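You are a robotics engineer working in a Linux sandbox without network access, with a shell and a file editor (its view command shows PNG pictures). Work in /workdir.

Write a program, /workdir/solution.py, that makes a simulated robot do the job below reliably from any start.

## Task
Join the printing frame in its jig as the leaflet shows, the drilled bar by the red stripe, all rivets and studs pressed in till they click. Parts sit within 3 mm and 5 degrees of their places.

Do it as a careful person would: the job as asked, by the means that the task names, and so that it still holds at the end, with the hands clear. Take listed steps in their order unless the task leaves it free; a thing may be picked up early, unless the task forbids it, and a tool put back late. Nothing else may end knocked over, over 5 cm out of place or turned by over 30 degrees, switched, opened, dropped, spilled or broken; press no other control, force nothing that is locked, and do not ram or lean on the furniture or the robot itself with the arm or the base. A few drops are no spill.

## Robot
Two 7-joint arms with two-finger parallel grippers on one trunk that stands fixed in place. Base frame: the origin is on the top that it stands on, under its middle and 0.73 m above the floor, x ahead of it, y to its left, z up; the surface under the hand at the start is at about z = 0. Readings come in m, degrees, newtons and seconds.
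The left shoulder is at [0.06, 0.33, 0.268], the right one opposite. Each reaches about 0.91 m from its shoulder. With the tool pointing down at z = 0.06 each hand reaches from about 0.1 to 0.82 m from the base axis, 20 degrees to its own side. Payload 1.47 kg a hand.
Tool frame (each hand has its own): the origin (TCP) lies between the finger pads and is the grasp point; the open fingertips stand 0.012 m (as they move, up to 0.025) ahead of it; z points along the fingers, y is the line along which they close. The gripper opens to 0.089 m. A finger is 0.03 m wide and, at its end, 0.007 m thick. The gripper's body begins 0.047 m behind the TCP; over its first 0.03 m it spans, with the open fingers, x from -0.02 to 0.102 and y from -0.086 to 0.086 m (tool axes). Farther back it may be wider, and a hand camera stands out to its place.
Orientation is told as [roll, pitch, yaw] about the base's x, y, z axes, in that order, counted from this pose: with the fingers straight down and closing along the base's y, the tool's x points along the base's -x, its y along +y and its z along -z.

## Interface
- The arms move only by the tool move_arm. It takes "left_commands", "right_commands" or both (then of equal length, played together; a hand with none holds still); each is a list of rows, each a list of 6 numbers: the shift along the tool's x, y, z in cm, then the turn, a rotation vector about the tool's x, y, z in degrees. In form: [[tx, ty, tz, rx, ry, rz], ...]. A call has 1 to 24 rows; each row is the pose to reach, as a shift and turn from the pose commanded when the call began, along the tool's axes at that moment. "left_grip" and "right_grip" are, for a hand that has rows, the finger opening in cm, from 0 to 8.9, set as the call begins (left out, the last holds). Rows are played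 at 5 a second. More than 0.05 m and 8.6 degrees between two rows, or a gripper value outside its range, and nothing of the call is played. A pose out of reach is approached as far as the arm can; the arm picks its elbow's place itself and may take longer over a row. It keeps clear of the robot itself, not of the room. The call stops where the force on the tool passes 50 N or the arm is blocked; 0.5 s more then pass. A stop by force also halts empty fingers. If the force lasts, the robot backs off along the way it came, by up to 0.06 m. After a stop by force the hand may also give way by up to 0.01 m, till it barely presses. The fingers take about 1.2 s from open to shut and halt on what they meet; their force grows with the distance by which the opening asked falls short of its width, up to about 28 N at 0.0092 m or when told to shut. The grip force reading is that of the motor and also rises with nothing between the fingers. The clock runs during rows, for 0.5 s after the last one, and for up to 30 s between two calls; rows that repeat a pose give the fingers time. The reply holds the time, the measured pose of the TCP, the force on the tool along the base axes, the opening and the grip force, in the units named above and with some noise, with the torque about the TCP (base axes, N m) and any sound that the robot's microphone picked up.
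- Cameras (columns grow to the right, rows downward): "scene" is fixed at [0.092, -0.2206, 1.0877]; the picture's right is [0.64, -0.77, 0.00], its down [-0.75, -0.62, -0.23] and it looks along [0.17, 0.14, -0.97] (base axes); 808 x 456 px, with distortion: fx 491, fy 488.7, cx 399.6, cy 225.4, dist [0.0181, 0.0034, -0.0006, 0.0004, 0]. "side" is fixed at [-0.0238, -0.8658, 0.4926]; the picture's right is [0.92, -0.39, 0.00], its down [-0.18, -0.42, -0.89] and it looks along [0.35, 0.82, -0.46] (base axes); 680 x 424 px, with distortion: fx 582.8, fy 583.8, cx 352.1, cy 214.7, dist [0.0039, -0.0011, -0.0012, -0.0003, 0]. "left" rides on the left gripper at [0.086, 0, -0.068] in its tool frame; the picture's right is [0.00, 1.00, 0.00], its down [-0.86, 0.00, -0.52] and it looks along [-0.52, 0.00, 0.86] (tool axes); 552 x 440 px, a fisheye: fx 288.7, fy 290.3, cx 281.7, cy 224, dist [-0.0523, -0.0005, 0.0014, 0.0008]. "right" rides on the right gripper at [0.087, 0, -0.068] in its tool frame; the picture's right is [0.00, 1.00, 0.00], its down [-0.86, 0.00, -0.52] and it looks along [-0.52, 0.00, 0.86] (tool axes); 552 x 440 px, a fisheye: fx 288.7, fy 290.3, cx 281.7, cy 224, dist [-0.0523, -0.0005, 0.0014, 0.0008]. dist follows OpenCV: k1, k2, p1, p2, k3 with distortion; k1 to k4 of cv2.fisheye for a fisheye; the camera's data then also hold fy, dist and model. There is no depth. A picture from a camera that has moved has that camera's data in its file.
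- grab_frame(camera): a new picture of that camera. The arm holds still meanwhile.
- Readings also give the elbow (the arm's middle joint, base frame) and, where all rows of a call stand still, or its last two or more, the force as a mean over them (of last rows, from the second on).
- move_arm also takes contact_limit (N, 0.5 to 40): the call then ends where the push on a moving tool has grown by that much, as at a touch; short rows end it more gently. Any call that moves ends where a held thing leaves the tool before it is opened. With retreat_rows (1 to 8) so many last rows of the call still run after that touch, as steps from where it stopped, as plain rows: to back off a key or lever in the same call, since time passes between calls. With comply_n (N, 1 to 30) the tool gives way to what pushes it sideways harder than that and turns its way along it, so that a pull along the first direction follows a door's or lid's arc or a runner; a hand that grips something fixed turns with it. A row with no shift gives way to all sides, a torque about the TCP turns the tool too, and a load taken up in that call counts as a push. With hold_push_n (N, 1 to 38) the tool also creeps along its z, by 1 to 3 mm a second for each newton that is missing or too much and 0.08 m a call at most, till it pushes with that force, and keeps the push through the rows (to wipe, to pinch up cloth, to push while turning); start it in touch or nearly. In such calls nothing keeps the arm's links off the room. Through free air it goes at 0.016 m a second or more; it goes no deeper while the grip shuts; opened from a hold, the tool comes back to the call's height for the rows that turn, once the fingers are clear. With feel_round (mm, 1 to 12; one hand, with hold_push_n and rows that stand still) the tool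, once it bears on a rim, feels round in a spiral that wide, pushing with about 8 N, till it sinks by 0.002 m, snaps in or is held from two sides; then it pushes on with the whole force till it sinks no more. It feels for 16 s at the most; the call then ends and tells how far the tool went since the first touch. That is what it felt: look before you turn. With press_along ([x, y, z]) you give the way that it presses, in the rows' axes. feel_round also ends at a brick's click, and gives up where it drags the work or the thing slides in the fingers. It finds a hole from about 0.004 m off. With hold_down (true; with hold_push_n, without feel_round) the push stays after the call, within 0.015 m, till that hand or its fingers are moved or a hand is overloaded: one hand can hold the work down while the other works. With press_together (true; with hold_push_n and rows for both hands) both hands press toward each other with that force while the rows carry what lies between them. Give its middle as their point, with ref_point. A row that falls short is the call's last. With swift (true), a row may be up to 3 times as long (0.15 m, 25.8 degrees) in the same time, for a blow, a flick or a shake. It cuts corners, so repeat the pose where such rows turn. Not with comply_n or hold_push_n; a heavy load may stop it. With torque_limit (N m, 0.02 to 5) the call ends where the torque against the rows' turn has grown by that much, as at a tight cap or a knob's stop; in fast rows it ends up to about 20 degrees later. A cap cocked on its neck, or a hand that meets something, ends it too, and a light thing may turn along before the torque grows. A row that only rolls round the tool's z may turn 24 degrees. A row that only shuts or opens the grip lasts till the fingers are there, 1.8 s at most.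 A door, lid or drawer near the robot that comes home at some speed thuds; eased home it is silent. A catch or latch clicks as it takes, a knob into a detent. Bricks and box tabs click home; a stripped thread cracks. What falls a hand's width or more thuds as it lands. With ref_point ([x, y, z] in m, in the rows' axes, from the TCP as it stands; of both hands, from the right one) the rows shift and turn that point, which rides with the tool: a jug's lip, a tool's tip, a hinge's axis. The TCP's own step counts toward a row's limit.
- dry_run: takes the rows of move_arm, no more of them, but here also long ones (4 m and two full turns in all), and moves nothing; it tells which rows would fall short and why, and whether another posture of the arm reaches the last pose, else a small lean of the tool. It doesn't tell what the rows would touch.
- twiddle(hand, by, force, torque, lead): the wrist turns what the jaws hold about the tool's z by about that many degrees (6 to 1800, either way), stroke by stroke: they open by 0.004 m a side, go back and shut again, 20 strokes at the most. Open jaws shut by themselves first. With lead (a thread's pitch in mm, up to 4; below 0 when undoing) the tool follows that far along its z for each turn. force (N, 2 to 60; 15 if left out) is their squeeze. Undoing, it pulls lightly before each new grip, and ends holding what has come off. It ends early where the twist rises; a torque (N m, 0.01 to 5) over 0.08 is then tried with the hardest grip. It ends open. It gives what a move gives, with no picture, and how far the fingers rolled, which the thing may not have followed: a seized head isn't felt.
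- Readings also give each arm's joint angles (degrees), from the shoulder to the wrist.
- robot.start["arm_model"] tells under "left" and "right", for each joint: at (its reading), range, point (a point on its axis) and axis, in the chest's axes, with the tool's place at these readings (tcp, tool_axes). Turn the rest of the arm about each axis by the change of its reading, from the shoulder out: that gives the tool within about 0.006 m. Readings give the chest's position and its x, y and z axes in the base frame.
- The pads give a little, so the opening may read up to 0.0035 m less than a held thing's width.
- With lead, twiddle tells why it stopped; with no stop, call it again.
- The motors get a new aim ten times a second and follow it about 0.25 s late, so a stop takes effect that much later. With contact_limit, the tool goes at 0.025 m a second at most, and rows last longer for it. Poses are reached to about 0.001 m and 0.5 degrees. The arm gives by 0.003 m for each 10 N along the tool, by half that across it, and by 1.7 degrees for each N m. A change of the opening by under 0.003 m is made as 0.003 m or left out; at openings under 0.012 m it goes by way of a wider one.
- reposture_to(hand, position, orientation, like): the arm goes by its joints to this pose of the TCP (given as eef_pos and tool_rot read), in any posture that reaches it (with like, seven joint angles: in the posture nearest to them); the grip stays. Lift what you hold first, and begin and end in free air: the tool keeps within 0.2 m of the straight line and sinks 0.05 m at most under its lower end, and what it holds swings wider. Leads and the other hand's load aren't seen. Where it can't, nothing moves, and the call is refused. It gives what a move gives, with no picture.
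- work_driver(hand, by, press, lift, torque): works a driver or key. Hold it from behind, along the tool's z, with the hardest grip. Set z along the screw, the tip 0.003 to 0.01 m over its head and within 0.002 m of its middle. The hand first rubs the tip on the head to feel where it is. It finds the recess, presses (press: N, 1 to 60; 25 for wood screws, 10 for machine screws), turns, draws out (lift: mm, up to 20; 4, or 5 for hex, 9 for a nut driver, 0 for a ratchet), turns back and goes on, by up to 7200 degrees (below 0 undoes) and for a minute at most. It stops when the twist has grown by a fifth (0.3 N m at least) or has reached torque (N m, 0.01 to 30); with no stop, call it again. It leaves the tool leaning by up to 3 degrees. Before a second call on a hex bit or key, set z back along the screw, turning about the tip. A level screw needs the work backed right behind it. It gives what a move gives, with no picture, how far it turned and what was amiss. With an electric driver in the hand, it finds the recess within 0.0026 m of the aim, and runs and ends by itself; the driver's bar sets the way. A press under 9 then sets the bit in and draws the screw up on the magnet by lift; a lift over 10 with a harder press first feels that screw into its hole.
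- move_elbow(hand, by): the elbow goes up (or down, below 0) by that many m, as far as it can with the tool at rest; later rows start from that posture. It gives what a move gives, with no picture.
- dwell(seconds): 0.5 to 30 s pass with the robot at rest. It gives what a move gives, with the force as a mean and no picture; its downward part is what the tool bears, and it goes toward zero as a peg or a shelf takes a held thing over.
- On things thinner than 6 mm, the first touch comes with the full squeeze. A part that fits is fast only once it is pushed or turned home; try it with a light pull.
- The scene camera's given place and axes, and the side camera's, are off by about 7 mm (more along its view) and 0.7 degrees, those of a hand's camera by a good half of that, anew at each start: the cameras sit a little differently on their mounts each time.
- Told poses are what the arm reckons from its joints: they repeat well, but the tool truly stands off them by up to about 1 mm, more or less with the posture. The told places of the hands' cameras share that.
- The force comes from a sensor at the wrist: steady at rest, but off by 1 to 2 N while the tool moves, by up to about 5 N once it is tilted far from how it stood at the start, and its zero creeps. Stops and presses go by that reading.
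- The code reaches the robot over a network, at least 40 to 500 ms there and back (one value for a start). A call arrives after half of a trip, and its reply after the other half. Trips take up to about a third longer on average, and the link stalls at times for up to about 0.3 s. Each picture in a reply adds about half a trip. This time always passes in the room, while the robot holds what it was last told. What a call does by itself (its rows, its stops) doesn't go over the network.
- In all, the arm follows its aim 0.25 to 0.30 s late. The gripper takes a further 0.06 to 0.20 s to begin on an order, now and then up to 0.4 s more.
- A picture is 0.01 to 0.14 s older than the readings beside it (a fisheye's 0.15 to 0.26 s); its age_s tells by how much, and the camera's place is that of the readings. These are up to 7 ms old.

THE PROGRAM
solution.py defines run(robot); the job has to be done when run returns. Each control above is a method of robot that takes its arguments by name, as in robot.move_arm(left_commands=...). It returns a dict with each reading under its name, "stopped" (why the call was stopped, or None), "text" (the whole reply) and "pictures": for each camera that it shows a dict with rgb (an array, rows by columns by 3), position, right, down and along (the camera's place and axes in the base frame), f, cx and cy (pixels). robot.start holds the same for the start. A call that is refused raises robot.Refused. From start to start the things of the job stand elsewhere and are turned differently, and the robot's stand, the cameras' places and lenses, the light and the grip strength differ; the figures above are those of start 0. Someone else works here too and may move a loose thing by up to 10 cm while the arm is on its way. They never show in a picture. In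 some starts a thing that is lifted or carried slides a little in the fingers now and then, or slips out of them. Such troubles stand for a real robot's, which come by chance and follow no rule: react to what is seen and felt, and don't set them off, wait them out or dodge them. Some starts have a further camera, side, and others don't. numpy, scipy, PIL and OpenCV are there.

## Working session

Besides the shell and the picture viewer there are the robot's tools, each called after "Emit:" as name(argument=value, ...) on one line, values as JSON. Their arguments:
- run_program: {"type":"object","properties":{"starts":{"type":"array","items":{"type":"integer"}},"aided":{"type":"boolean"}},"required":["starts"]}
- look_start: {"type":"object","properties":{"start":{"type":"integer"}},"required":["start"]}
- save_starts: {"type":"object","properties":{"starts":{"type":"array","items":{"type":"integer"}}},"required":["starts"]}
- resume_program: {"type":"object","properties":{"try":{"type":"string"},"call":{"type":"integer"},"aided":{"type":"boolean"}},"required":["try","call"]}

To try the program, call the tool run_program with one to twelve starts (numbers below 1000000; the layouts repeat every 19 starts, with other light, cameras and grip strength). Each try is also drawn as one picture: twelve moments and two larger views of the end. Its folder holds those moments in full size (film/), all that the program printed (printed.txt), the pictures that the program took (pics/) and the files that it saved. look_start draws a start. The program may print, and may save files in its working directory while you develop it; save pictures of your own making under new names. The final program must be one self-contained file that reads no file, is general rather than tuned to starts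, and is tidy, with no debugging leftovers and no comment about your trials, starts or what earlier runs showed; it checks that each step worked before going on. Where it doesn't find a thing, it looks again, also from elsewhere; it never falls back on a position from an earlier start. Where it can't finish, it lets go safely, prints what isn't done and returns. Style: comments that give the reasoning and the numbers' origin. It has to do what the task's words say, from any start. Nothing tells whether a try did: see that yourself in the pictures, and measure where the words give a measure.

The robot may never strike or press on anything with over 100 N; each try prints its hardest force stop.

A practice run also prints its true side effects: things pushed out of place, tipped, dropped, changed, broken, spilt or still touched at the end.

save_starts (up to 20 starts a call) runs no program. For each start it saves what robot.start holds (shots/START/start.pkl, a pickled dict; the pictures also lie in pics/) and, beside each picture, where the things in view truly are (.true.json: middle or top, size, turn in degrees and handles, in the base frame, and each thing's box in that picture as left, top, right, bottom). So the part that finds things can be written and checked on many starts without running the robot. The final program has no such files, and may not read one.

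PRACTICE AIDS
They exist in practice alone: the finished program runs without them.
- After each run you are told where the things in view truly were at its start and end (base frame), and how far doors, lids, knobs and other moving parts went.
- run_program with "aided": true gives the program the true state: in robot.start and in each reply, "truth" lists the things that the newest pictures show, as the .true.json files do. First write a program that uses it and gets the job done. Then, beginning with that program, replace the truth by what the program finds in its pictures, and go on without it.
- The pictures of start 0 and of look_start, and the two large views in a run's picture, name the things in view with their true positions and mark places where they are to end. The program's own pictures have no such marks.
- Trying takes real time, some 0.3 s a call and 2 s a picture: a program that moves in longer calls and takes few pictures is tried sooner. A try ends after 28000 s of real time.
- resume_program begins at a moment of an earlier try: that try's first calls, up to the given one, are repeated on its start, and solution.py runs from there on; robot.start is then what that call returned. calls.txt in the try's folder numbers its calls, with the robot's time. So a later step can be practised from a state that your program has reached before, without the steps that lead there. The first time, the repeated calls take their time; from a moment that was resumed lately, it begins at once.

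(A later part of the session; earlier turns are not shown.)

```bash
cd /workdir && ls src dev && wc -l src/*.py && cat src/g_job.py
```

```text
dev:
base.py
cam.py
cmp.py
e1.py
e2.py
e3.py
e4.py
e5.py
ed.py
final.py
head.txt
kin.py
mk.sh
rec.py
shp.py
sum.sh
t1.py
t10.py
t11.py
t12.py
t13.py
t14.py
t15.py
t16.py
t17.py
t18.py
t19.py
t2.py
t20.py
t21.py
t22.py
t23.py
t24.py
t25.py
t26.py
t3.py
t4.py
t5.py
t54.py
t6.py
t61.py
t7.py
t8.py
t9.py
t_lie.py
t_map.py
t_reg.py
t_reg2.py
t_rest.py
t_s2.py
t_s3.py
t_s4.py
t_s5.py
t_sight.py
t_sight2.py
t_spots.py
unused.py
xlib.py

src:
a_geom.py
b_shapes.py
bb_parts.py
c_kin.py
d_vision.py
dd_find.py
e_room.py
f_scene.py
ff_grips.py
g_job.py
z_run.py
    80 src/a_geom.py
    80 src/b_shapes.py
    88 src/bb_parts.py
   125 src/c_kin.py
   351 src/d_vision.py
   286 src/dd_find.py
   405 src/e_room.py
    69 src/f_scene.py
   166 src/ff_grips.py
   636 src/g_job.py
     9 src/z_run.py
  2295 total


# ---------------------------------------------------------------------------
# The job
# ---------------------------------------------------------------------------

ATTEMPTS = 16  # at one step, before the job is given up

# How far things may seem off from close by, along (m) and about (rad) x, y and z. That takes in the arm's
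# own error of 1 mm and 0.5 degrees, and the ways in which each is free to move where it is.
SEEN_CLOSE = np.array([3 * MM, 3 * MM, 1.5 * MM, 0.006, 0.006, 0.02])
BAR_BELOW = np.array([5 * MM, 5 * MM, 1 * MM, 0.015, 0.015, 0.03])
PIN_BELOW = np.array([2 * MM, 2 * MM, 0.3 * MM, 0.001, 0.001, 0.01])
BAR_IN_HAND = np.array([4 * MM, 0.3 * MM, 3 * MM, 0.005, 0.08, 0.005])
PIN_IN_HAND = np.array([1 * MM, 0.3 * MM, 0.7 * MM, 0.01, 0.03, 0.01])
BAR_IN_JIG = np.array([1 * MM, 3 * MM, HELD, HELD, HELD, 0.03])
PIN_IN_HOLE = np.array([0.5 * MM, 0.5 * MM, 4 * MM, 0.02, 0.02, 0.001])


class Job:
    def __init__(self, robot):
        self.scene = Scene()
        self.left, self.right = self.arms = [Arm(robot, name, self.scene) for name in ("left", "right")]
        self.left.other, self.right.other = self.right, self.left
        self.done = set()
        self.attempts = collections.Counter()
        self.misses = 0  # grasps that have failed in a row
        self.tried = []  # where parts were reached for since the last step was done
        self.leads = []  # places to look at again, where a part was lost or laid down
        self.bearings = {}  # the pictures by which each arm's camera was calibrated
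        self.in_doubt = False  # whether the jig and what is in it have to be looked over
        self.closed_up = False

    def undone(self):
        return [name for name in STEPS if name not in self.done]

    def present_step(self):
        return (self.undone() + ["last look"])[0]

    def retries(self):
        return self.attempts[self.present_step()] - 1

    def work(self):
        """Goes through the steps. After trouble it backs off, looks again and carries on from what it sees."""
        while True:
            name = self.present_step()
            self.attempts[name] += 1
            if self.attempts[name] > ATTEMPTS:
                return
            checkpoint(self, name)
            try:
                for arm in self.arms:
                    arm.back_off()
                self.get_bearings()
                if self.in_doubt or name not in STEPS:
                    self.look_over()
                if not self.undone():
                    return
                self.do_step(self.undone()[0])
            except Trouble as trouble:
                print("%s: %s" % (name, trouble))
                note('TROUBLE', trouble)
                self.leads += trouble.places
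                self.in_doubt = True
            except (ValueError, IndexError) as error:  # pictures that show nothing of use leave a fit without data
                print("%s: a measurement failed (%s)" % (name, error))
                note('TROUBLE', __import__('traceback').format_exc())
                self.in_doubt = True

    def do_step(self, name):
        """One attempt at a step. A part that can't be put in as it is held, or has failed twice, is laid down."""
        scene, kind = self.scene, STEPS[name][0]
        if name not in scene.built:
            arm = self.holder()
            if arm is None:
                self.make_ready(name)
                arm = self.fetch(name)
            if arm is None:
                return
            arm.tries += 1
            plan = arm.load.kind == kind and arm.tries < 3 and self.plan_set(arm, arm.load, name)
            if not plan:
                return self.lay_down(arm)
            (self.set_bar if kind in BARS else self.set_pin)(arm, name, *plan[1])
        if kind in PINS:
            self.press_pin(name)
        self.done.add(name)
        self.tried = []

    def finish(self):
        """Lays down what is still held, and takes both hands away."""
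        for arm in self.arms:
            for action in (Arm.back_off, self.lay_down, Arm.park):
                try:
                    if arm.load or action != self.lay_down:
                        action(arm)
                except Trouble as trouble:
                    print("at the end: %s" % trouble)

    def holder(self):
        return next((arm for arm in self.arms if arm.load), None)

    def use(self, arm):
        """Only one arm works at a time, while the other waits at its own side."""
        if not arm.other.parked():
            arm.other.park()
        return arm

    def arms_for(self, point):
        """Both arms, the one on the point's side first."""
        return self.arms if point[1] > 0 else self.arms[::-1]

    # -- finding

    def pictures(self, arm, target, distance, pitches):
        """Views of a point. Each new attempt at a step takes them from other sides."""
        return self.use(arm).inspect(np.array(target), distance, pitches, 11 * self.retries())

    def find_jig(self, arm, distance, pitches):
        """Finds the jig, wherever it has got to, and returns the pictures of it."""
        scene = self.scene
        for y in (None, 0, -0.2, 0.2):
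            rough = scene.jig if y is None else find_jig(self.pictures(arm, (0.33, y, 0), 0.38, [20]))
            if rough:
                views = self.pictures(arm, rough.position, distance, pitches)
                jig = find_jig(views)
                if jig:
                    scene.move_jig(jig)
                    return views
        raise Trouble("the jig isn't to be seen")

    def get_bearings(self):
        """Learns from the jig how each hand's camera sits, and finds the leaflet in the same pictures."""
        scene = self.scene
        for arm in self.arms:
            if arm.name not in self.bearings:
                views = self.find_jig(arm, 0.31, (20, -15, 20, 0, 20))
                calibrate(arm.camera, views, scene.jig)
                self.bearings[arm.name] = views
                if len(self.bearings) == 2:
                    scene.leaflet = find_leaflet(sum(self.bearings.values(), [])) or BACK_OF_TABLE

    def look_over(self):
        """Measures the jig and the parts in it anew. What isn't in its place has to be done again."""
        scene = self.scene
        views = self.find_jig(self.holder() or self.busiest(), 0.3, (5, 5, 5))
        # What has clicked in doesn't come out again.
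        fast = [other for name in self.done if STEPS[name][0] in PINS for other in (name, *scene.pierced(name))]
        for name in list(scene.built):
            if not self.sight_built(views, scene.jig.T, name) and name not in fast:
                self.leads.append(scene.built.pop(name).position)
                self.done.discard(name)
                self.closed_up = False
        self.in_doubt = False

    def busiest(self):
        """The arm that is over the table already."""
        return self.right if self.left.parked() else self.left

    def survey(self, spot, kind):
        """Looks at the table round a spot from four sides, for bars or for pins."""
        scene, radius = self.scene, 0.22
        spot = np.r_[np.clip(spot[:2], (0.2, -0.5), (0.5, 0.45)), 0.02]
        views = self.pictures(self.arms_for(spot)[0], spot, 0.32, (0, 0, 0, 0))
        if kind in BARS:
            scene.forget(BARS, spot, radius)
            count = sum(max(scene.missing(other), 0) for other in BARS)
            bars = find_bars(views, scene.things(), spot, radius, max(count, 1))
            scene.loose += bars
            if bars and scene.timber is None:
                scene.timber = np.mean([bar.position for bar in bars], axis=0) * [1, 1, 0]
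        else:
            board = find_board(views)
            if board and np.linalg.norm(board.position - spot) < radius + 0.05:
                scene.board = board
            self.find_pins(views, spot, radius)
        note('survey', np.round(spot, 2), [(t.kind, tw(t.T)) for t in scene.loose])

    def find_pins(self, views, spot, radius):
        """The pins round a spot, in place of those known there: first the standing ones, then the surest."""
        scene = self.scene
        earlier = scene.forget(PINS, spot, radius)
        holes = apply(scene.board.T, np.array(BOARD_HOLES) * MM) if scene.board else []
        pins = pins_in_holes(views, [at for at in holes if np.abs(at - spot)[:2].max() < radius], scene.things())
        # A pin in deep shade shows little of its outline, so a step that drags on asks for less.
        least = 0.9 - 0.05 * np.clip(self.retries() - 2, 0, 6)
        for kind in PINS:
            # Something else may have been taken for a pin, so one more than is missing is looked for.
            while sum(pin.kind == kind for pin in pins) <= scene.missing(kind):
                known = scene.things() + pins
                unclaimed = [pin for pin in earlier
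                             if pin.kind == kind and room_around(pin.position[None], 0, pins) > 0]
                guesses = itertools.chain(unclaimed, likely_pins(views, kind, known, spot, radius))
                pin = loose_pin(views, guesses, known, least)
                if pin is None:
                    break
                pins.append(pin)
        scene.loose = pins + scene.loose
        return pins

    def doubt(self, part):
        """How often the hand has gone for a part at this very place, and the step still isn't done."""
        return sum(np.linalg.norm(place - part.position) < 8 * MM for place in self.tried)

    def seek(self, kind):
        """The loose parts of a kind, the most promising first.

        It looks where parts were lost, and farther and farther off while none is known. It also does
        that when the known ones have come to their fourth failure: they may be something else.
        """
        def known():
            return sorted((part for part in self.scene.loose if part.kind == kind), key=self.doubt)

        home = np.array(SIDES["bars" if kind in BARS else "pins"])
        last = self.leads[-1][:2] if self.leads else home
        spots = [home] + sorted(np.array(ELSEWHERE), key=lambda spot: np.linalg.norm(spot - last))
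        while self.leads or (spots and all(self.doubt(part) == 4 for part in known())):
            spot = self.leads.pop() if self.leads else spots.pop(0)
            self.leads = [lead for lead in self.leads if np.linalg.norm(lead[:2] - spot[:2]) > 0.08]
            self.survey(spot, kind)
        if not known():
            raise Trouble("no %s is to be seen" % kind)
        return known()

    def inspect_pin(self, arm, pin):
        """The pin, measured from close by and from three sides, as are its neighbours."""
        scene = self.scene
        views = self.pictures(arm, pin.position, 0.18, (-12, -12, -12))
        if scene.board and scene.board.gap(pin.position) < 0.06:
            board, share = best_fit([scene.board], views, SEEN_CLOSE, (8, 5, 3), scene.things(but=scene.board))
            note('board', tw(inv(scene.board.T) @ board.T), 'support %.2f' % share)
            if share < 0.45:
                scene.board = None
                scene.forget(PINS, board.position, 0.2)
                raise Trouble("the rivets' board isn't where it was", board.position)
            scene.board = board
        found = [other for other in self.find_pins(views, pin.position, 0.045) if other.kind == pin.kind]
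        if not found:
            raise Trouble("a %s isn't where it was" % pin.kind, *[pin.position] * (scene.missing(pin.kind) > 0))
        found = min(found, key=lambda other: np.linalg.norm(other.position - pin.position))
        note('pin', tw(pin.T)[:3], '->', tw(found.T)[:3], np.round(-found.T[:3, 2], 2), np.round(pin_evidence(found, views, scene.things(but=found)), 2))
        return found

    def sight_jig(self, view):
        """The jig's pose as the arm has to take it in the posture of this view."""
        scene = self.scene
        # The frame hides most of the jig. Once its bars lie fast, they are fitted along with it.
        bars = [part for part in scene.built.values() if part.kind in BARS and self.closed_up]
        others = [thing for thing in scene.things(but=scene.jig) if thing not in bars]
        jig, share = best_fit([scene.jig.joined(bars)], [view], SEEN_CLOSE, (8, 5, 3, 3), others)
        note('jig', tw(inv(scene.jig.T) @ jig.T), 'support %.2f' % share)
        if share < 0.4:
            raise Trouble("the jig isn't where it was")
        return jig.T

    def sight_built(self, views, jig, name):
        """Whether views that show the jig at the pose `jig` show a part in its place; it is measured if so."""
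        scene = self.scene
        part, place, change = scene.built[name], jig @ STEPS[name][1], jig @ inv(scene.jig.T)
        others = [thing.at(change @ thing.T) for thing in scene.things(but=part)]
        local = inv(place) @ change @ part.T
        if part.kind in BARS:
            # Only long bars can have slid inward; lengthwise the stops leave 1.3 mm of play.
            local[0, 3], inward = 0, -np.sign(STEPS[name][1][1, 3]) * Y
            guesses = [part.at(place @ shifted(local, by * MM * inward)) for by in (0, 7, 14)]
            seen, share = best_fit(guesses, views, BAR_IN_JIG, (6, 4, 3), others, place[:3, :3], 0.6)
            local = inv(place) @ seen.T
            local[0, 3] = np.clip(local[0, 3], -1.3 * MM, 1.3 * MM)
        else:
            guesses = [part.at(shifted(place, by * MM * Z)) for by in (1, 7, 13)]
            seen, share = best_fit(guesses, views, PIN_IN_HOLE, (6, 4, 3), others, enough=0.5)
            local = inv(place) @ seen.T
        note('built', name, tw(inv(place) @ seen.T), 'support %.2f' % share)
        there = share > (0.5 if part.kind in BARS else 0.22)
        if there:
            scene.built[name] = part.at(scene.place(name) @ local)
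        return there

    def sight_hole(self, view, name):
        """The mouth of the hole for a pin, as the arm has to take it in the posture of this view."""
        scene = self.scene
        jig, place, holes = self.sight_jig(view), scene.place(name), []
        for other in scene.pierced(name):
            self.sight_built([view], jig, other)
< truncated lines 370-454 >
...art.T[2, 2] < 0.9 and (not best or self.misses > 2)
            if stuck and self.drag(arm, part):
                return None
            if best:
                return self.take(arm, part, *best)
        raise Trouble("there is no way to take a %s" % kind)

    def take(self, arm, part, grip, postures):
        """Takes a part, after a last look from above in case it has been moved meanwhile."""
        scene, others, is_bar = self.scene, self.scene.things(but=part), part.kind in BARS
        note('take', part.kind, tw(grip.load.T)[:3], np.round(-grip.load.T[:3, 2], 2), 'opening %.1f' % (grip.opening / MM), 'tool', np.round(grip.T[:3, 2], 2))
        self.misses += 1
        arm.set_opening(grip.opening)
        arm.travel(postures[0])
        scene.loose = [other for other in scene.loose if other is not part]
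        with losing(part.position):
            if not is_bar:
                arm.ease(shifted(grip.T, 0.04 * Z))
            spread, reaches = (BAR_BELOW, (10, 6, 4, 3)) if is_bar else (PIN_BELOW, (8, 5, 3, 3))
            seen, share = best_fit([part], [arm.look()], spread, reaches, others)
            note('below', np.round((seen.position - part.position) / MM, 1), tw(seen.T @ inv(part.T))[3:], 'support %.2f' % share)
            # The hand's own shade may hide a pin that has just been measured, so each miss asks for less.
            if share < (0.5 if is_bar else 0.3 / self.misses):
                raise Trouble("the %s isn't where it was" % part.kind)
            turn = Rotation.from_matrix((seen.T @ inv(part.T))[:3, :3]).as_rotvec(degrees=True)[2]
            T = upright(*seen.position[:2], 0, turn) @ shifted(grip.T, -part.position * [1, 1, 0])
            arm.ease(shifted(T, 0.028 * Z))
            # A touch on the last 2 mm is the table, which is a little nearer than it looked.
            if arm.feel(T, 1.5 * MM) and arm.T[2, 3] > T[2, 3] + 2 * MM:
                raise Trouble("the fingers met something on their way to the %s" % part.kind)
            arm.set_opening(0)
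            note('width %.1f of %.1f' % (arm.opening / MM, grip.width / MM))
            least = grip.width if is_bar else pin_size(part)[0]  # the pads give by up to 3.5 mm
            if not least - 4 * MM < arm.opening < grip.width + 2.5 * MM:
                arm.set_opening(grip.opening)
                raise Trouble("the fingers missed the %s" % part.kind)
        off = (inv(arm.T) @ T)[:3, 3] * [1, 0, 1]
        arm.load, arm.tries, self.misses = grip.load.at(shifted(grip.load.T, off)), 0, 0
        arm.ease(shifted(T, 0.025 * Z), 30)
        arm.move(shifted(T, 0.07 * Z))
        return arm

    def drag(self, arm, pin):
        """Draws a pin out of a spot that is too tight for the fingers. Returns whether there was a way."""
        scene, others = self.scene, self.scene.things(but=pin)
        best = cheapest((cost, (T, way), lambda T=T: arm.plan_reach(T, 0, others, 0.06))
                        for cost, T, way in pin_drags(pin, others))
        if not best:
            return False
        (T, way), postures = best
        note('drag', tw(T)[:3], np.round(way / MM), np.round(T[:3, 0], 2))
        arm.set_opening(0)
        arm.travel(postures[0])
        scene.loose, self.misses = [other for other in scene.loose if other is not pin], 0
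        with losing(pin.position):
            arm.ease(shifted(T, 0.012 * Z))
            if not arm.feel(shifted(T, -7 * MM * Z), 0.8 * MM, 2):
                raise Trouble("the %s isn't where it was" % pin.kind)
        arm.push(5, np.outer(np.linspace(-0.2, 1, 24).clip(0), way))
        scene.loose.insert(0, pin.at(shifted(pin.T, way / 2)))
        arm.move(shifted(arm.aim, 0.06 * Z))
        return True

    def lay_down(self, arm):
        """Lays the held part on a free spot, turned toward the way in which it is best taken."""
        scene, load, things = self.scene, arm.load, self.scene.things()
        opening = arm.opening + (4 * MM if load.kind in BARS else 8 * MM)
        hand, part = hand_shape(opening).points, apply(load.T, skin(load.solids, 10 * MM))
        if load.kind in BARS:
            rests = bar_rests(load, scene)
        else:
            rests = pin_rests(load, scene, arm.T[:3, 3] * [1, 1, 0], self.tried)
        name = next((name for name in self.undone() if STEPS[name][0] == load.kind), None)

        def planner(T):
            plan = arm.plan_reach(T, opening, things, 0.06)
            if plan and load.kind in PINS and not self.plan_take(arm, toppled(load.at(T @ load.T)), name):
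                return plan[0] + 3, plan[1]  # from there it would have to be laid down once more
            return plan

        options = []
        for cost, floor, T in rests:
            hand_low, part_low = (apply(T, points)[:, 2].min() for points in (hand, part))
            T = shifted(T, (floor - min(hand_low - 1.2 * MM, part_low)) * Z)
            if room_around(apply(T, part) + 8 * MM * Z, 0, things) > 6 * MM:
                fall = max(part_low - hand_low + 1.2 * MM, 0)
                options.append((cost + fall / (4 * MM), (T, fall), functools.partial(planner, T)))
        best = cheapest(options)
        if not best:
            raise Trouble("there is no room to lay down the %s" % load.kind)
        (T, fall), postures = best
        note('lay down', tw(T @ load.T)[:3], np.round(-(T @ load.T)[:3, 2], 2), 'fall %.1f' % (fall / MM), 'tool', np.round(T[:3, 2], 2))
        arm.travel(postures[0])
        arm.ease(shifted(T, 0.02 * Z))
        spare = (2.5 + TIMBER * (load.kind in BARS)) * MM  # the timber board may not reach that far
        arm.feel(shifted(T, -spare * Z) if fall == 0 else T, 1 * MM)
        note('at', (arm.T[2, 3] - T[2, 3]) / MM)
        lying = arm.let_go(opening)
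        if load.kind in BARS:
            self.leads.append(lying.position)
        else:
            scene.loose.insert(0, lying)
        arm.feel(arm.aim @ pose(-0.02 * Z), 2 * MM, 10)
        arm.move(shifted(arm.aim, 0.05 * Z))

    # -- putting parts in

    def make_ready(self, name):
        """Brings the long bars to where the next part needs them."""
        scene, kind = self.scene, STEPS[name][0]
        if kind == "short bar":
            for other in LONG_BARS:
                ends = apply(inv(scene.jig.T) @ scene.built[other].T, [0.117 * X, -0.117 * X])
                inward = abs(STEPS[other][1][1, 3]) - np.abs(ends[:, 1]).min()
                if inward > (0 if self.retries() else 0.7 * MM):
                    self.shove(other, inward + 1.3 * MM)
        # With the plain bar slid toward the drilled one, the frame's 3.2 mm of play is gone, and
        # the laps' holes are in line.
        if kind in PINS and not self.closed_up:
            self.shove("plain long bar", -3.2 * MM)
            self.closed_up = True

    def shove(self, name, outward):
        """Slides a long bar outward or inward with one of the open fingers, till it bears on something."""
        scene, bar = self.scene, self.scene.built[name]
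        for arm in self.arms:
            self.use(arm)
            best = cheapest((cost, grip.T, lambda T=grip.T: arm.plan_reach(T, 0.04, scene.things(), 0.07))
                            for cost, grip in bar_grips(bar))
            if best:
                break
        else:
            raise Trouble("there is no way to slide the %s" % name)
        T, postures = best
        arm.set_opening(0.04)
        arm.travel(postures[0])
        T = self.sight_jig(arm.look()) @ inv(scene.jig.T) @ T
        way = scene.jig.T[:3, 1] * np.sign(outward * STEPS[name][1][1, 3])
        if arm.feel(T, 3 * MM, 4):
            raise Trouble("the fingers met something beside the %s" % name)
        # The finger starts 7 mm from the bar; 2 mm more make sure of the touch.
        arm.feel(shifted(T, (9 * MM + abs(outward)) * way), 0.6 * MM)
        note('shoved', (arm.T[:3, 3] - T[:3, 3]) @ way / MM)
        arm.move(shifted(arm.aim, -6 * MM * way))
        arm.move(shifted(arm.aim, 0.07 * Z))
        scene.built[name] = bar.at(shifted(bar.T, (abs(outward) - 1 * MM) * way))
        view = arm.look()
        self.sight_built([view], self.sight_jig(view), name)

    def set_bar(self, arm, name, way, postures):
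        """Lays the held bar in its place. It is measured twice on the way down, as it may slide."""
        scene, short = self.scene, arm.load.kind == "short bar"
        local = STEPS[name][1] @ way
        arm.travel(postures[0])
        arm.ease(shifted(self.sight_jig(self.sight_load(arm)) @ local @ inv(arm.load.T), 0.032 * Z))
        jig = self.sight_jig(self.sight_load(arm))
        T = jig @ local @ inv(arm.load.T)
        if hand_room(T, hand_shape(0.038), scene.things()) < 0 or T[2, 2] > -0.8:
            raise Trouble("the %s has slid too far in the fingers" % name)
        outward = jig[:3, :3] @ unit(local[:3, 3] * [1, 1, 0])
        self.lower_bar(arm, T, outward)
        # Long bars are slid out against their stops, which leaves the short ones 1.9 mm of play.
        # A short bar is slid to the middle, and takes a long one along that is too far its way.
        slide = (0.2 if short else 2.3) * MM
        arm.feel(shifted(T, slide * outward + 0.5 * MM * Z), 0.5 * MM, 8)
        note('slid', tw(inv(jig @ local) @ arm.T @ arm.load.T))
        place = shifted(scene.jig.T @ local, min(slide, 1.3 * MM) * outward)
        scene.built[name] = arm.let_go(0.038).at(place)
        arm.ease(shifted(T, 0.025 * Z))
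        arm.move(shifted(T, 0.07 * Z))
        view = arm.look()
        if not self.sight_built([view], self.sight_jig(view), name) or apart(scene.built[name].T, place)[0] > 4 * MM:
            raise Trouble("the %s doesn't seem to lie in its place" % name)

    def lower_bar(self, arm, T, outward):
        """Lowers the held bar to the tool pose T, and feels for the gap if it lands on something.

        A long bar has room on its inner side. A short one has the long ones' shoulders there, and
        lands on them 12 mm too high, or 24 mm if it is off lengthwise too. Between those heights
        it can only be on the lead-in of the stops.
        """
        short = arm.load.kind == "short bar"
        out, height = (1 if short else -1.5) * MM, 0.027
        for aside in (0, 0, 1.4, -1.4, 2.8, -2.8):
            U = shifted(T, out * outward + aside * MM * np.cross(Z, outward))
            arm.ease(shifted(U, height * Z))
            arm.feel(shifted(U, -4.5 * MM * Z), limit=8)
            height = arm.T[2, 3] - T[2, 3]
            note('down', 'out %.1f aside %.1f' % (out / MM, aside), np.round((arm.T[:3, 3] - T[:3, 3]) @ np.array([outward, np.cross(Z, outward), Z]).T / MM, 1))
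            if height < 5 * MM:
                return
            arm.ease(shifted(U, (height + 2 * MM) * Z - 1 * MM * outward))
            if short and height < 13 * MM:
                arm.feel(shifted(arm.aim, 3.5 * MM * outward), 0.3 * MM)
                out = (arm.aim - T)[:3, 3] @ outward + 0.4 * MM  # that much more squares it to both stops
            elif short:
                out += 1 * MM if height > 19 * MM else -0.7 * MM
            height += 2 * MM
        raise Trouble("the %s doesn't go down into its place" % arm.load.kind)

    def set_pin(self, arm, name, way, postures):
        """Puts the held pin into its hole as far as the fingers allow, and lets it drop the rest."""
        scene, (width, length) = self.scene, pin_size(arm.load)
        depth = length - way[2, 3]
        arm.travel(postures[0])
        arm.ease(shifted(scene.place(name) @ way @ inv(arm.load.T), (depth + 12 * MM) * Z))
        mouth = self.sight_hole(self.sight_load(arm), name)
        T = mouth @ way @ inv(arm.load.T)
        # The tapered tip finds the hole from 2 mm off. The camera can hardly tell how the pin leans
        # between the pads, so further tries go mostly along them.
        sideways = T[:3, 1] * MM
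        along = np.cross(Z, sideways)
        for x, y in ((0, 0), (-2, 0), (2, 0), (0, 2), (0, -2), (-4, 0), (4, 0), (-6.5, 0), (6.5, 0)):
            U = shifted(T, x * along + y * sideways)
            arm.ease(shifted(U, (depth + 4 * MM) * Z))
            arm.feel(U, 0.8 * MM, 7)
            sunk = depth - (arm.T[2, 3] - U[2, 3])
            note('tip', (x, y), 'sunk %.1f of %.1f' % (sunk / MM, depth / MM))
            if sunk > min(6 * MM, depth - 1 * MM):
                break
            arm.ease(shifted(U, (depth + 4 * MM) * Z))
        else:
            self.closed_up = False
            raise Trouble("the %s doesn't find its hole" % name)
        scene.built[name] = arm.let_go(width + 10 * MM).at(scene.place(name))
        arm.ease(shifted(U, 0.02 * Z))
        arm.move(shifted(U, 0.05 * Z))
        view = arm.look()
        if not self.sight_built([view], self.sight_jig(view), name):
            raise Trouble("the %s doesn't seem to stand in its hole" % name)

    def press_pin(self, name):
        """Presses a pin home with the tips of the shut fingers."""
        scene, pin = self.scene, self.scene.built[name]
        height = (pin.solids[0].corners[:, 2].max() + fingertip(0)) * Z
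        for arm in (self.busiest(), self.busiest().other):
            self.use(arm)
            poses = [looking_down(scene.place(name)[:3, 3] + height, yaw) for yaw in range(0, 360, 30)]
            best = cheapest((0, T, lambda T=T: arm.plan_reach(T, 0, scene.things(but=pin), 0.06)) for T in poses)
            if best:
                break
        else:
            raise Trouble("there is no way to press the %s" % name)
        T, postures = best
        arm.set_opening(0)
        arm.travel(postures[0])
        T = pose(self.sight_hole(arm.look(), name)[:3, 3] + height, T[:3, :3])
        arm.ease(shifted(T, 0.022 * Z))
        if not arm.feel(shifted(T, -3 * MM * Z)):
            del scene.built[name]
            raise Trouble("the %s isn't in its hole" % name, T[:3, 3])
        note('touch', np.round((arm.T[:3, 3] - T[:3, 3]) / MM, 1))
        # A pin stands 1.6 mm proud till it clicks in, which takes 5 to 35 N; 38 N is the most on offer.
        for force in (20, 38, 38):
            if arm.T[2, 3] > T[2, 3] + 4.5 * MM:
                # Its tip stands on the rim of the lower bar's hole, and is stirred in.
                middle = (T[:3, 3] - arm.aim[:3, 3]) * [1, 1, 0]
                arm.push(4, [middle + 3 * MM * np.sin(k * np.pi / 23) * rot(Z, 45 * k) @ X for k in range(24)])
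                note('stirred', np.round((arm.T[:3, 3] - T[:3, 3]) / MM, 1))
            arm.push(force, np.zeros((9, 3)))
            clicked, proud = re.search(r"heard:.*(snap|click)", arm.reply["text"]), arm.T[2, 3] - T[2, 3]
            note('pressed', force, bool(clicked), np.round((arm.T[:3, 3] - T[:3, 3]) / MM, 1))
            if clicked:
                break
        arm.move(shifted(arm.aim, 0.07 * Z))
        if not clicked and proud > 0.7 * MM:
            raise Trouble("the %s doesn't click in" % name)
        scene.built[name] = pin.at(scene.place(name))
```

```bash
cd /workdir && sed -n 262,360p src/g_job.py
```

```text
        if part.kind in BARS:
            # Only long bars can have slid inward; lengthwise the stops leave 1.3 mm of play.
            local[0, 3], inward = 0, -np.sign(STEPS[name][1][1, 3]) * Y
            guesses = [part.at(place @ shifted(local, by * MM * inward)) for by in (0, 7, 14)]
            seen, share = best_fit(guesses, views, BAR_IN_JIG, (6, 4, 3), others, place[:3, :3], 0.6)
            local = inv(place) @ seen.T
            local[0, 3] = np.clip(local[0, 3], -1.3 * MM, 1.3 * MM)
        else:
            guesses = [part.at(shifted(place, by * MM * Z)) for by in (1, 7, 13)]
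            seen, share = best_fit(guesses, views, PIN_IN_HOLE, (6, 4, 3), others, enough=0.5)
            local = inv(place) @ seen.T
        note('built', name, tw(inv(place) @ seen.T), 'support %.2f' % share)
        there = share > (0.5 if part.kind in BARS else 0.22)
        if there:
            scene.built[name] = part.at(scene.place(name) @ local)
        return there

    def sight_hole(self, view, name):
        """The mouth of the hole for a pin, as the arm has to take it in the posture of this view."""
        scene = self.scene
        jig, place, holes = self.sight_jig(view), scene.place(name), []
        for other in scene.pierced(name):
            self.sight_built([view], jig, other)
            bar = scene.built[other]
            marks = apply(bar.T, [solid.middle for solid in bar.solids if solid.marking])
            holes.append(marks[np.linalg.norm(marks - place[:3, 3], axis=1).argmin()])
        # At a corner the pin has to pass the holes of two bars.
        place[:2, 3] = np.mean(holes, axis=0)[:2]
        note('hole', np.round(apply(inv(scene.place(name)), holes) / MM, 1).tolist())
        return jig @ inv(scene.jig.T) @ place

    def sight_load(self, arm):
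        """Measures how the held part sits in the fingers, and returns the picture."""
        view, load = arm.look(), arm.load
        view.held = []
        if load.kind in BARS:
            slides = [(0, 0, 0), (0, 0, 5), (0, 0, -5), (0, 6, 0), (8, 0, 0), (-8, 0, 0), (0, 0, 11), (0, 0, -11)]
            spread, reaches, enough, least = BAR_IN_HAND, (14, 8, 5, 3, 3), 0.6, 0.4
        else:
            slides = [(0, 0, 0), (3, 0, 0), (-3, 0, 0), (0, 3, 0)]
            spread, reaches, enough, least = PIN_IN_HAND, (8, 5, 3, 3), 0.4, 0.15
        pad = pose(fingertip(arm.opening) * Z - 8 * MM * Z)  # a part slides on the pads, and pivots there
        guesses = [load.at(view.tool @ pad @ pose((x * MM, 0, z * MM), rot(Y, turn)) @ inv(pad) @ load.T)
                   for x, z, turn in slides]
        seen, share = best_fit(guesses, [view], spread, reaches, self.scene.things(), view.tool[:3, :3], enough)
        note('in hand', np.round((apply(inv(view.tool), seen.position) - load.position) / MM, 1), tw(inv(view.tool) @ seen.T @ inv(load.T))[3:], 'support %.2f' % share)
        if share < least:
            raise Trouble("the %s has shifted in the fingers" % load.kind)
        arm.load, view.held = seen.at(inv(view.tool) @ seen.T), [seen]
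        return view

    # -- taking parts

    def plan_set(self, arm, load, name, start=None):
        """For putting in a held part: (cost, (its pose at its place as it is let go, postures)), or None."""
        things, place = self.scene.things(), self.scene.place(name)
        if load.kind in BARS:
            opening, lift, ways = 0.038, 0.07, [upright(0, 0, 0, yaw) for yaw in (0, 180)]
        else:
            width, length = pin_size(load)
            free = free_shank(-load.T[:3, 2], apply(load.T, HEAD_MIDDLE * Z), width, length)
            if free < LEAST_FREE - 1.5 * MM or abs(load.T[1, 2]) > 0.2:
                return None
            out = max(length - free + 1.5 * MM, 2.5 * MM)  # the last 2 mm are left to the press
            opening, lift, ways = width + 10 * MM, 0.05, [upright(0, 0, out, yaw) for yaw in range(0, 360, 20)]

        def planner(way):
            T = place @ way @ inv(load.T)
            plan = T[2, 2] < -0.1 and arm.plan_reach(T, opening, things, lift, start)
            return plan and (plan[0], (plan[0], (way, plan[1])))

        best = cheapest((0, None, lambda way=way: planner(way)) for way in ways)

    def plan_take(self, arm, part, name=None):
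        """The best way to take a part, as (grip, postures), or None.

        With a step's name, the grip must also serve to put the part in.
        """
        others, onward = self.scene.things(but=part), {}

        def planner(grip):
            take = arm.plan_reach(grip.T, grip.opening, others, 0.07)
            if not take or name is None:
                return take
            # The way on depends on little but how the part sits in the hand.
            key = tuple(np.round(grip.load.T[:3, 2], 2)) + tuple(np.round(grip.load.position / 0.02))
            if key not in onward:
                onward[key] = self.plan_set(arm, grip.load, name, take[1][0])
            return onward[key] and (take[0] + onward[key][0], take[1])

        grips = bar_grips(part) if part.kind in BARS else pin_grips(part, others, to_insert=name is not None)
        # After grasps that failed, chance has a say, so that the same one isn't tried over and over.
        chance = np.random.default_rng(self.misses)
        return cheapest((cost + chance.uniform(0, 2 * max(self.misses - 1, 0)), grip, functools.partial(planner, grip))
                        for cost, grip in grips)

    def fetch(self, name):
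        """Takes a part for a step, to put it in or else to lay it down better. Returns the arm that has it."""
```

```bash
cd /workdir && cat src/e_room.py
```

```text
# ---------------------------------------------------------------------------
# The room, and moving in it
# ---------------------------------------------------------------------------

class Trouble(Exception):
    """A step that didn't work out, and the places where a part may have got lost over it."""

    def __init__(self, what, *places):
        super().__init__(what)
        self.places = list(places)


class Refusal(Trouble):
    """A call that the robot wouldn't carry out."""


@contextlib.contextmanager
def losing(place):
    """Trouble in here means that a part is lost somewhere near this place."""
    try:
        yield
    except Trouble as trouble:
        trouble.places.append(place)
        raise


# The table stands in a corner. With the robot's stand at its nearest, the walls are 0.55 m to
# the left and 0.75 m ahead. A camera's pole leans back from between the arms, whose own
# columns are 0.1 m thick on feet of 0.13 m.
SHOULDER = (0.06, 0.33)
FIXTURES = Thing("fixtures", [
    box((-900, 900), (540, 900), (-100, 1200), "room"),
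    box((740, 900), (-900, 900), (-100, 1200), "room"),
    box((-120, 90), (-50, 50), (0, 120), "room"),
    box((-700, 50), (-40, 40), (0, 1200), "room"),
    *(turned([(0, 68), (215, 50)], "room", (60, y)) for y in (-330, 330))], np.eye(4))

# Long moves stay above whatever lies on the table, seen or not.
CLUTTER = Thing("clutter", [box((130, 740), (-700, 540), (0, 45), "room")], np.eye(4))

WRIST_BALLS = LINK_BALLS[:, 0] >= 4
OUTER_BALLS = LINK_BALLS[:, 0] >= 2
UPPER_BALLS = LINK_BALLS[:, 0] <= 2
LINK_MARGIN = 8 * MM


def skin(solids, spacing):
    """Points along the edges of solids."""
    points = []
    for solid in solids:
        if not solid.marking:
            points.append(solid.corners)
            for a, b in solid.corners[solid.edges[:, :2]]:
                count = int(np.linalg.norm(b - a) / spacing)
                points.append(a + np.linspace(0, 1, count + 2)[1:-1, None] * (b - a))
    return np.vstack(points)


class Hand:
    """The room that a gripper takes up at some opening, with what it holds, in the tool's frame."""

    def __init__(self, opening, load=None):
        shape = gripper_shape(opening)
        self.thing = Thing("gripper", shape, np.eye(4))
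        fingers, body = skin(shape[1:3] + shape[4:6], 6 * MM), skin(shape[:1] + shape[3::3] + shape[7:], 25 * MM)
        held = np.zeros((0, 3)) if load is None else apply(load.T, skin(load.solids, 20 * MM))
        self.fingers, self.points = fingers, np.vstack([fingers, body, held])
        # The body is known less well than the fingers, and is given 4 mm more.
        self.pads = np.r_[np.zeros(len(fingers)), np.full(len(body), 4 * MM), np.zeros(len(held))]


def hand_shape(opening, empty_hand=functools.cache(Hand)):
    return empty_hand(round(float(opening), 4))


def room_around(points, pads, things, far=0.06):
    """Free room round each stack of points (..., n, 3), as far as `far`."""
    flat, pad = points.reshape(-1, 3), np.broadcast_to(pads, points.shape[:-1]).ravel()
    gap = np.full(len(flat), far)
    for thing in things:
        corners = thing.corners()
        beyond = np.maximum(corners.min(0) - flat, flat - corners.max(0)).max(1)
        near = beyond - pad < far
        if near.any():
            gap[near] = np.minimum(gap[near], np.maximum(thing.gap(flat[near]), beyond[near]) - pad[near])
    return gap.reshape(points.shape[:-1]).min(-1)


def room_between(points, pads, balls, radii, far=0.06):
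    """Free room between each stack of points (m, n, 3) and each stack of balls (m or 1, k, 3)."""
    squared = ((points ** 2).sum(2)[:, :, None] + (balls ** 2).sum(2)[:, None]
               - 2 * points @ np.swapaxes(balls, 1, 2))
    return np.minimum((np.sqrt(np.maximum(squared, 0)) - radii - np.reshape(pads, (-1, 1))).min((1, 2)), far)


def hand_room(T, hand, things):
    """Free room round a hand at the tool pose T: to the table and the things."""
    points = apply(T, hand.points)
    room = min((points[:, 2] - hand.pads).min(), room_around(points, hand.pads, [FIXTURES, *things]))
    # Small things could stand between those points, so they are also tried against the solids.
    for thing in things:
        if thing.kind in PINS and np.linalg.norm(thing.position - T[:3, 3]) < 0.25:
            room = min(room, hand.thing.at(T).gap(thing.corners()).min())
    return room


def cheapest(options):
    """The best of some options (cost, label, planner), as (label, plan), or None.

    Costs weigh drawbacks against each other: 1 is a slight one, 3 a last resort. A planner gives None
    or (further cost, plan). It is slow, so it is asked only while its option could still win.
    """
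    best, least = None, np.inf
    for cost, label, planner in sorted(options, key=lambda option: option[0]):
        if cost + 0.3 > least:
            break
        plan = planner()
        if plan and cost + plan[0] < least:
            best, least = (label, plan[1]), cost + plan[0]
    return best


class Arm:
    """One arm: its readings, its camera, and moves that are checked against the known things."""

    def __init__(self, robot, name, scene):
        self.robot, self.name, self.scene = robot, name, scene
        self.linkage = Linkage(robot.start, name)
        self.side = 1 if name == "left" else -1
        self.other = None
        self.load = None  # the held thing, at its pose in the tool's frame
        self.tries = 0  # at putting it in
        self.refused = []  # postures that the robot wouldn't go to
        self.read(robot.start)
        self.aim = self.T  # the commanded pose, from which rows are counted
        self.camera = Camera(robot.start["pictures"][name], self.T)

    def read(self, reply):
        name = self.name
        axes = Rotation.from_euler("xyz", reply[name + "_tool_rot"], degrees=True).as_matrix() @ DOWN
        self.T = pose(reply[name + "_eef_pos"], axes)
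        self.q = np.array(reply[name + "_joint angles"], float)
        self.opening = max(0.0, reply[name + "_width"])
        self.reply = reply

    def call(self, control, **arguments):
        try:
            reply = getattr(self.robot, control)(**arguments)
        except self.robot.Refused as reason:
            raise Refusal("a move of the %s arm is refused: %s" % (self.name, reason))
        self.read(reply)
        self.other.read(reply)
        if self.load and self.opening < 4 * MM:  # less than a shank, the thinnest thing to hold
            load, self.load, self.aim = self.load, None, self.T
            raise Trouble("the %s has slipped out of the fingers" % load.kind, apply(self.T, load.position))
        return reply

    def look(self):
        self.call("dwell", seconds=0.5)  # a picture is up to 0.26 s old, and the arm swings out first
        picture = self.robot.grab_frame(camera=self.name)["pictures"][self.name]
        view = View(self.camera, picture, self.T, self.opening)
        view.held = [self.load.at(view.tool @ self.load.T)] if self.load else []
        return view

    def hand(self):
        return Hand(self.opening, self.load)

    # -- planning

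    def link_room(self, postures, hand, things):
        """Free room round the links, and between the hand and both arms, for each posture."""
        balls, radii = self.linkage.balls(postures), LINK_BALLS[:, 4]
        tools = self.linkage.tools(postures)
        points = hand.points[::4] @ np.swapaxes(tools[:, :3, :3], 1, 2) + tools[:, None, :3, 3]
        pads, padded = hand.pads[::4], radii + LINK_MARGIN
        other_balls = self.other.linkage.balls(self.other.q)
        other_hand = apply(self.other.T, hand_shape(self.other.opening).points[::4])[None]
        return np.min([
            (balls[..., 2] - padded).min(1),
            room_around(balls[:, OUTER_BALLS][:, 2:], padded[OUTER_BALLS][2:], [FIXTURES, *things]),
            room_between(balls[:, WRIST_BALLS], radii[WRIST_BALLS], balls[:, UPPER_BALLS], radii[UPPER_BALLS]),
            room_between(points, pads, balls[:, ~WRIST_BALLS], radii[~WRIST_BALLS]),
            room_between(balls, padded, other_balls, padded),
            room_between(points, pads, other_balls, padded),
            room_between(other_hand, 0, balls, padded)], axis=0)

    def path_room(self, postures, hand, things):
        """Free room round the whole arm at each posture of a path."""
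        tools = self.linkage.tools(postures)
        points = hand.points[::2] @ np.swapaxes(tools[:, :3, :3], 1, 2) + tools[:, None, :3, 3]
        other_hand = hand_shape(self.other.opening).thing.at(self.other.T)
        return np.min([(points[..., 2] - hand.pads[::2]).min(1),
                       room_around(points, hand.pads[::2], [FIXTURES, other_hand, *things]),
                       self.link_room(postures, hand, things)], axis=0)

    def strain(self, postures):
        """How awkward postures are. Plain ones, far from the limits, are the most predictable."""
        q = np.atleast_2d(postures)
        twisted = (q[:, 0] / 120) ** 2 + (q[:, 2] / 70) ** 2 + (q[:, 4] / 120) ** 2
        return twisted + 1.5 * (q[:, 5] < 0) + (np.maximum(25 - self.linkage.slack(q), 0) / 15) ** 2

    def choose(self, poses, hand, things, start=None):
        """Cost and postures for tool poses that are to follow one another by straight moves, or None.

        The last pose is the tight one: the posture is chosen there, and followed backward.
        """
        candidates = self.linkage.postures(poses[-1])
        candidates = candidates[self.linkage.slack(candidates) > 3]
        for q in self.refused:
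            candidates = candidates[np.abs(candidates - q)[:, :6].max(1) > 20]
        if not len(candidates):
            return None
        # A roll of the wrist is a harmless move and counts little.
        way = np.abs(candidates - (self.q if start is None else start)) * [1, 1, 1, 1, 1, 1, 0.25]
        cost = self.strain(candidates) + way.max(1) / 120
        order = np.argsort(cost)[:120:2]
        candidates, cost = candidates[order], cost[order]
        room = self.link_room(candidates, hand, things)
        cost = cost + 2 * (np.maximum(0.03 - room, 0) / 0.03) ** 2
        for k in [k for k in np.argsort(cost) if room[k] > 0][:8:2]:
            chain = [candidates[k]]
            for T in poses[-2::-1]:
                q = self.linkage.follow(chain[0], T)
                if q is None or self.linkage.slack(q) < 3 or self.link_room(q, hand, things)[0] < 0:
                    break
                chain.insert(0, q)
            else:
                return cost[k], chain
        return None

    def plan_reach(self, T, opening, things, lift, start=None):
        """Cost and postures for coming down by `lift` to a tool pose at this opening, or None."""
        hand = hand_shape(opening)
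        if hand_room(T, hand, things) < 0.8 * MM:  # about what the arm and the pictures may be off by
            return None
        # Little room under the fingertips is normal; little room beside them is a risk.
        room = min(hand_room(shifted(T, height * Z), hand, things) for height in (5 * MM, 15 * MM, 30 * MM))
        choice = room > 0.8 * MM and self.choose([shifted(T, lift * Z), T], hand, things, start)
        return (choice[0] + 3 * max(1 - room / (5 * MM), 0) ** 2, choice[1]) if choice else None

    def route(self, goal, things):
        """Postures to pass on the way to the goal, so that moves by the joints touch nothing."""
        hand = self.hand()
        ends = self.path_room(np.array([self.q, goal]), hand, things)

        def open_way(a, b):
            share = np.linspace(0, 1, int(np.abs(b - a).max() / 4) + 3)
            path = a + share[:, None] * (b - a)
            # 20 mm of room are asked for, less only near an end that has less itself.
            need = np.min([np.full(len(path), 0.02)]
                          + [room - 2 * MM + 0.0005 * np.abs(path - end).max(1)
                             for room, end in zip(ends, (self.q, goal))], axis=0)
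            return (self.path_room(path, hand, things) >= need).all()

        def raised(q, by):
            return self.linkage.follow(q, shifted(self.linkage.tools(q)[0], by * Z))

        if open_way(self.q, goal):
            return [goal]
        for height in (0.05, 0.1, 0.17):
            way = [self.q, raised(self.q, height), raised(goal, height), goal]
            if all(q is not None and self.linkage.slack(q) > 2 for q in way[1:3]):
                if all(open_way(a, b) for a, b in zip(way, way[1:])):
                    return way[1:]
        # Failing that, two trees of postures grow from both ends till they meet.
        random = np.random.default_rng(0)
        trees = [[[self.q]], [[goal]]]
        for attempt in range(400):
            aim = self.q + random.random() * (goal - self.q) + random.normal(0, 10 + attempt / 8, 7)
            if self.linkage.slack(aim) < 5 or self.path_room(aim[None], hand, things)[0] < 0.03:
                continue
            reached = []
            for tree in trees:
                branch = min(tree, key=lambda way: np.abs(way[-1] - aim).sum())
                if open_way(branch[-1], aim):
                    tree.append(branch + [aim])
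                    reached.append(tree[-1])
            if len(reached) == 2:
                return reached[0][1:] + reached[1][-2::-1]
        raise Trouble("the %s arm finds no free way" % self.name)

    # -- moving

    def swing(self, goal, splits=5):
        """One move by the joints. The robot refuses wide arcs, so those are cut in two."""
        T = self.linkage.tools(goal)[0]
        try:
            reply = self.call("reposture_to", hand=self.name, position=T[:3, 3].tolist(), like=goal.tolist(),
                              orientation=Rotation.from_matrix(T[:3, :3] @ DOWN).as_euler("xyz", True).tolist())
        except Refusal:
            if not splits:
                self.refused.append(goal)
                raise
            self.swing((self.q + goal) / 2, splits - 1)
            return self.swing(goal, splits - 1)
        self.aim = self.T if reply["stopped"] else T
        if reply["stopped"]:
            raise Trouble("the %s arm was stopped: %s" % (self.name, reply["stopped"]))

    def travel(self, goal):
        if np.abs(goal - self.q).max() > 0.5:
            for q in self.route(goal, [CLUTTER, *self.scene.things()]):
                self.swing(q)

    def parked(self):
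        return self.side * self.T[1, 3] > 0.42 and self.T[2, 3] > 0.24

    def park(self):
        """Takes the hand up and out to its own side, out of the other's way."""
        hand, things = self.hand(), self.scene.things()
        poses = [looking_down((0.33, 0.44 * self.side, 0.26), yaw * self.side) for yaw in (60, 120, 180)]
        best = cheapest((0, T, lambda T=T: self.choose([T], hand, things)) for T in poses)
        if best:
            self.travel(best[1][0])

    def play(self, poses, opening=None, **options):
        """One call of move_arm through these tool poses. Returns why it stopped, if it did."""
        steps = inv(self.aim) @ np.array(poses)
        rows = np.hstack([100 * steps[:, :3, 3], Rotation.from_matrix(steps[:, :3, :3]).as_rotvec(degrees=True)])
        if opening is not None:
            options[self.name + "_grip"] = 100 * opening
        return self.call("move_arm", **{self.name + "_commands": rows.tolist()}, **options)["stopped"]

    def line(self, T, stride=0.025, **options):
        """A straight move of the tool in rows `stride` long. Returns why it stopped, if it did."""
        start = self.aim
        distance, turn = apart(start, T)
        # A call has 24 rows at most, each within 50 mm and 8.6 degrees of the last.
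        count = int(np.ceil(max(np.clip(distance / stride, 1, 24), distance / 0.045, turn / 6)))
        stopped = self.play([between(start, T, k / count) for k in range(1, count + 1)], **options)
        if stopped and distance > 0:  # the commanded pose stays on the line, as far as the tool got
            T = between(start, T, (self.T[:3, 3] - start[:3, 3]) @ (T[:3, 3] - start[:3, 3]) / distance ** 2)
        self.aim = T if apart(self.T, T)[0] < 4 * MM else self.T
        return stopped

    def push(self, force, shifts):
        """Pushes along the fingers with a force, while the tool goes through these shifts."""
        self.play([shifted(self.aim, by) for by in shifts], hold_push_n=force)
        self.aim = self.T

    def set_opening(self, opening):
        self.line(self.aim, opening=opening)

    def feel(self, T, stride=1.2 * MM, limit=3):
        """A slow straight move that ends at a light touch. Returns whether there was one.

        3 N is just above the sensor's error in motion. A stop comes 0.25 s late, a good stride on.
        """
        return bool(self.line(T, stride, contact_limit=limit))

    def move(self, T):
        """A straight move through free air."""
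        stopped = self.line(T)
        if stopped:
            raise Trouble("the %s arm was stopped: %s" % (self.name, stopped))

    def ease(self, T, limit=8):
        """A straight move close to things, which should touch none of them."""
        if self.feel(T, 5 * MM, limit):
            raise Trouble("the %s hand met something" % self.name)

    def let_go(self, opening):
        """Opens the fingers, and returns what they held."""
        part, self.load = self.load.at(self.T @ self.load.T), None
        self.set_opening(opening)
        return part

    def back_off(self):
        """Takes the hand straight up if it is down among the things."""
        low = apply(self.T, self.hand().points)[:, 2].min()
        if low < 0.06:
            self.feel(shifted(self.aim, (0.08 - low) * Z), 4 * MM, 30)

    # -- looking

    def facing(self, target, yaw, pitch, distance):
        """The tool pose that puts a point 8 degrees above the picture's middle, clear of the fingers."""
        R = looking_down(target, yaw, pitch)[:3, :3]
        ray = R @ self.camera.mount[:3, :3] @ rot(X, 8) @ Z
        return pose(target - distance * ray - R @ self.camera.mount[:3, 3], R)

    def inspect(self, target, distance, pitches, turn=0):
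        """Pictures of a point, one for each pitch of the tool, from sides as far apart as is handy."""
        views, taken, hand, things = [], [], self.hand(), self.scene.things()
        large = [thing for thing in things if thing.gap(target) > 2 * MM]
        for pitch in pitches:
            options = []
            for yaw, farther in itertools.product(np.arange(turn, turn + 360, 30), (1, 1.3)):
                T = self.facing(target, yaw, pitch, distance * farther)
                if hand_room(T, hand, [CLUTTER, *things]) < 0.015:
                    continue
                sight = target + np.linspace(0, 0.7, 40)[:, None] * ((T @ self.camera.mount)[:3, 3] - target)
                alike = sum(np.exp(-(((yaw - other + 180) % 360 - 180) / 55) ** 2) for other in taken)
                options.append((4 * alike + 3 * (farther - 1) + 3 * (room_around(sight, 0, large) < 0), yaw, T))
            best = cheapest((cost, (yaw, T), lambda T=T: self.choose([T], hand, things)) for cost, yaw, T in options)
            if best:
                (yaw, _), chain = best
                self.travel(chain[0])
                taken.append(yaw)
                views.append(self.look())
        if not views:
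            raise Trouble("the %s arm can't look at %s" % (self.name, np.round(target, 2)))
        return views
```

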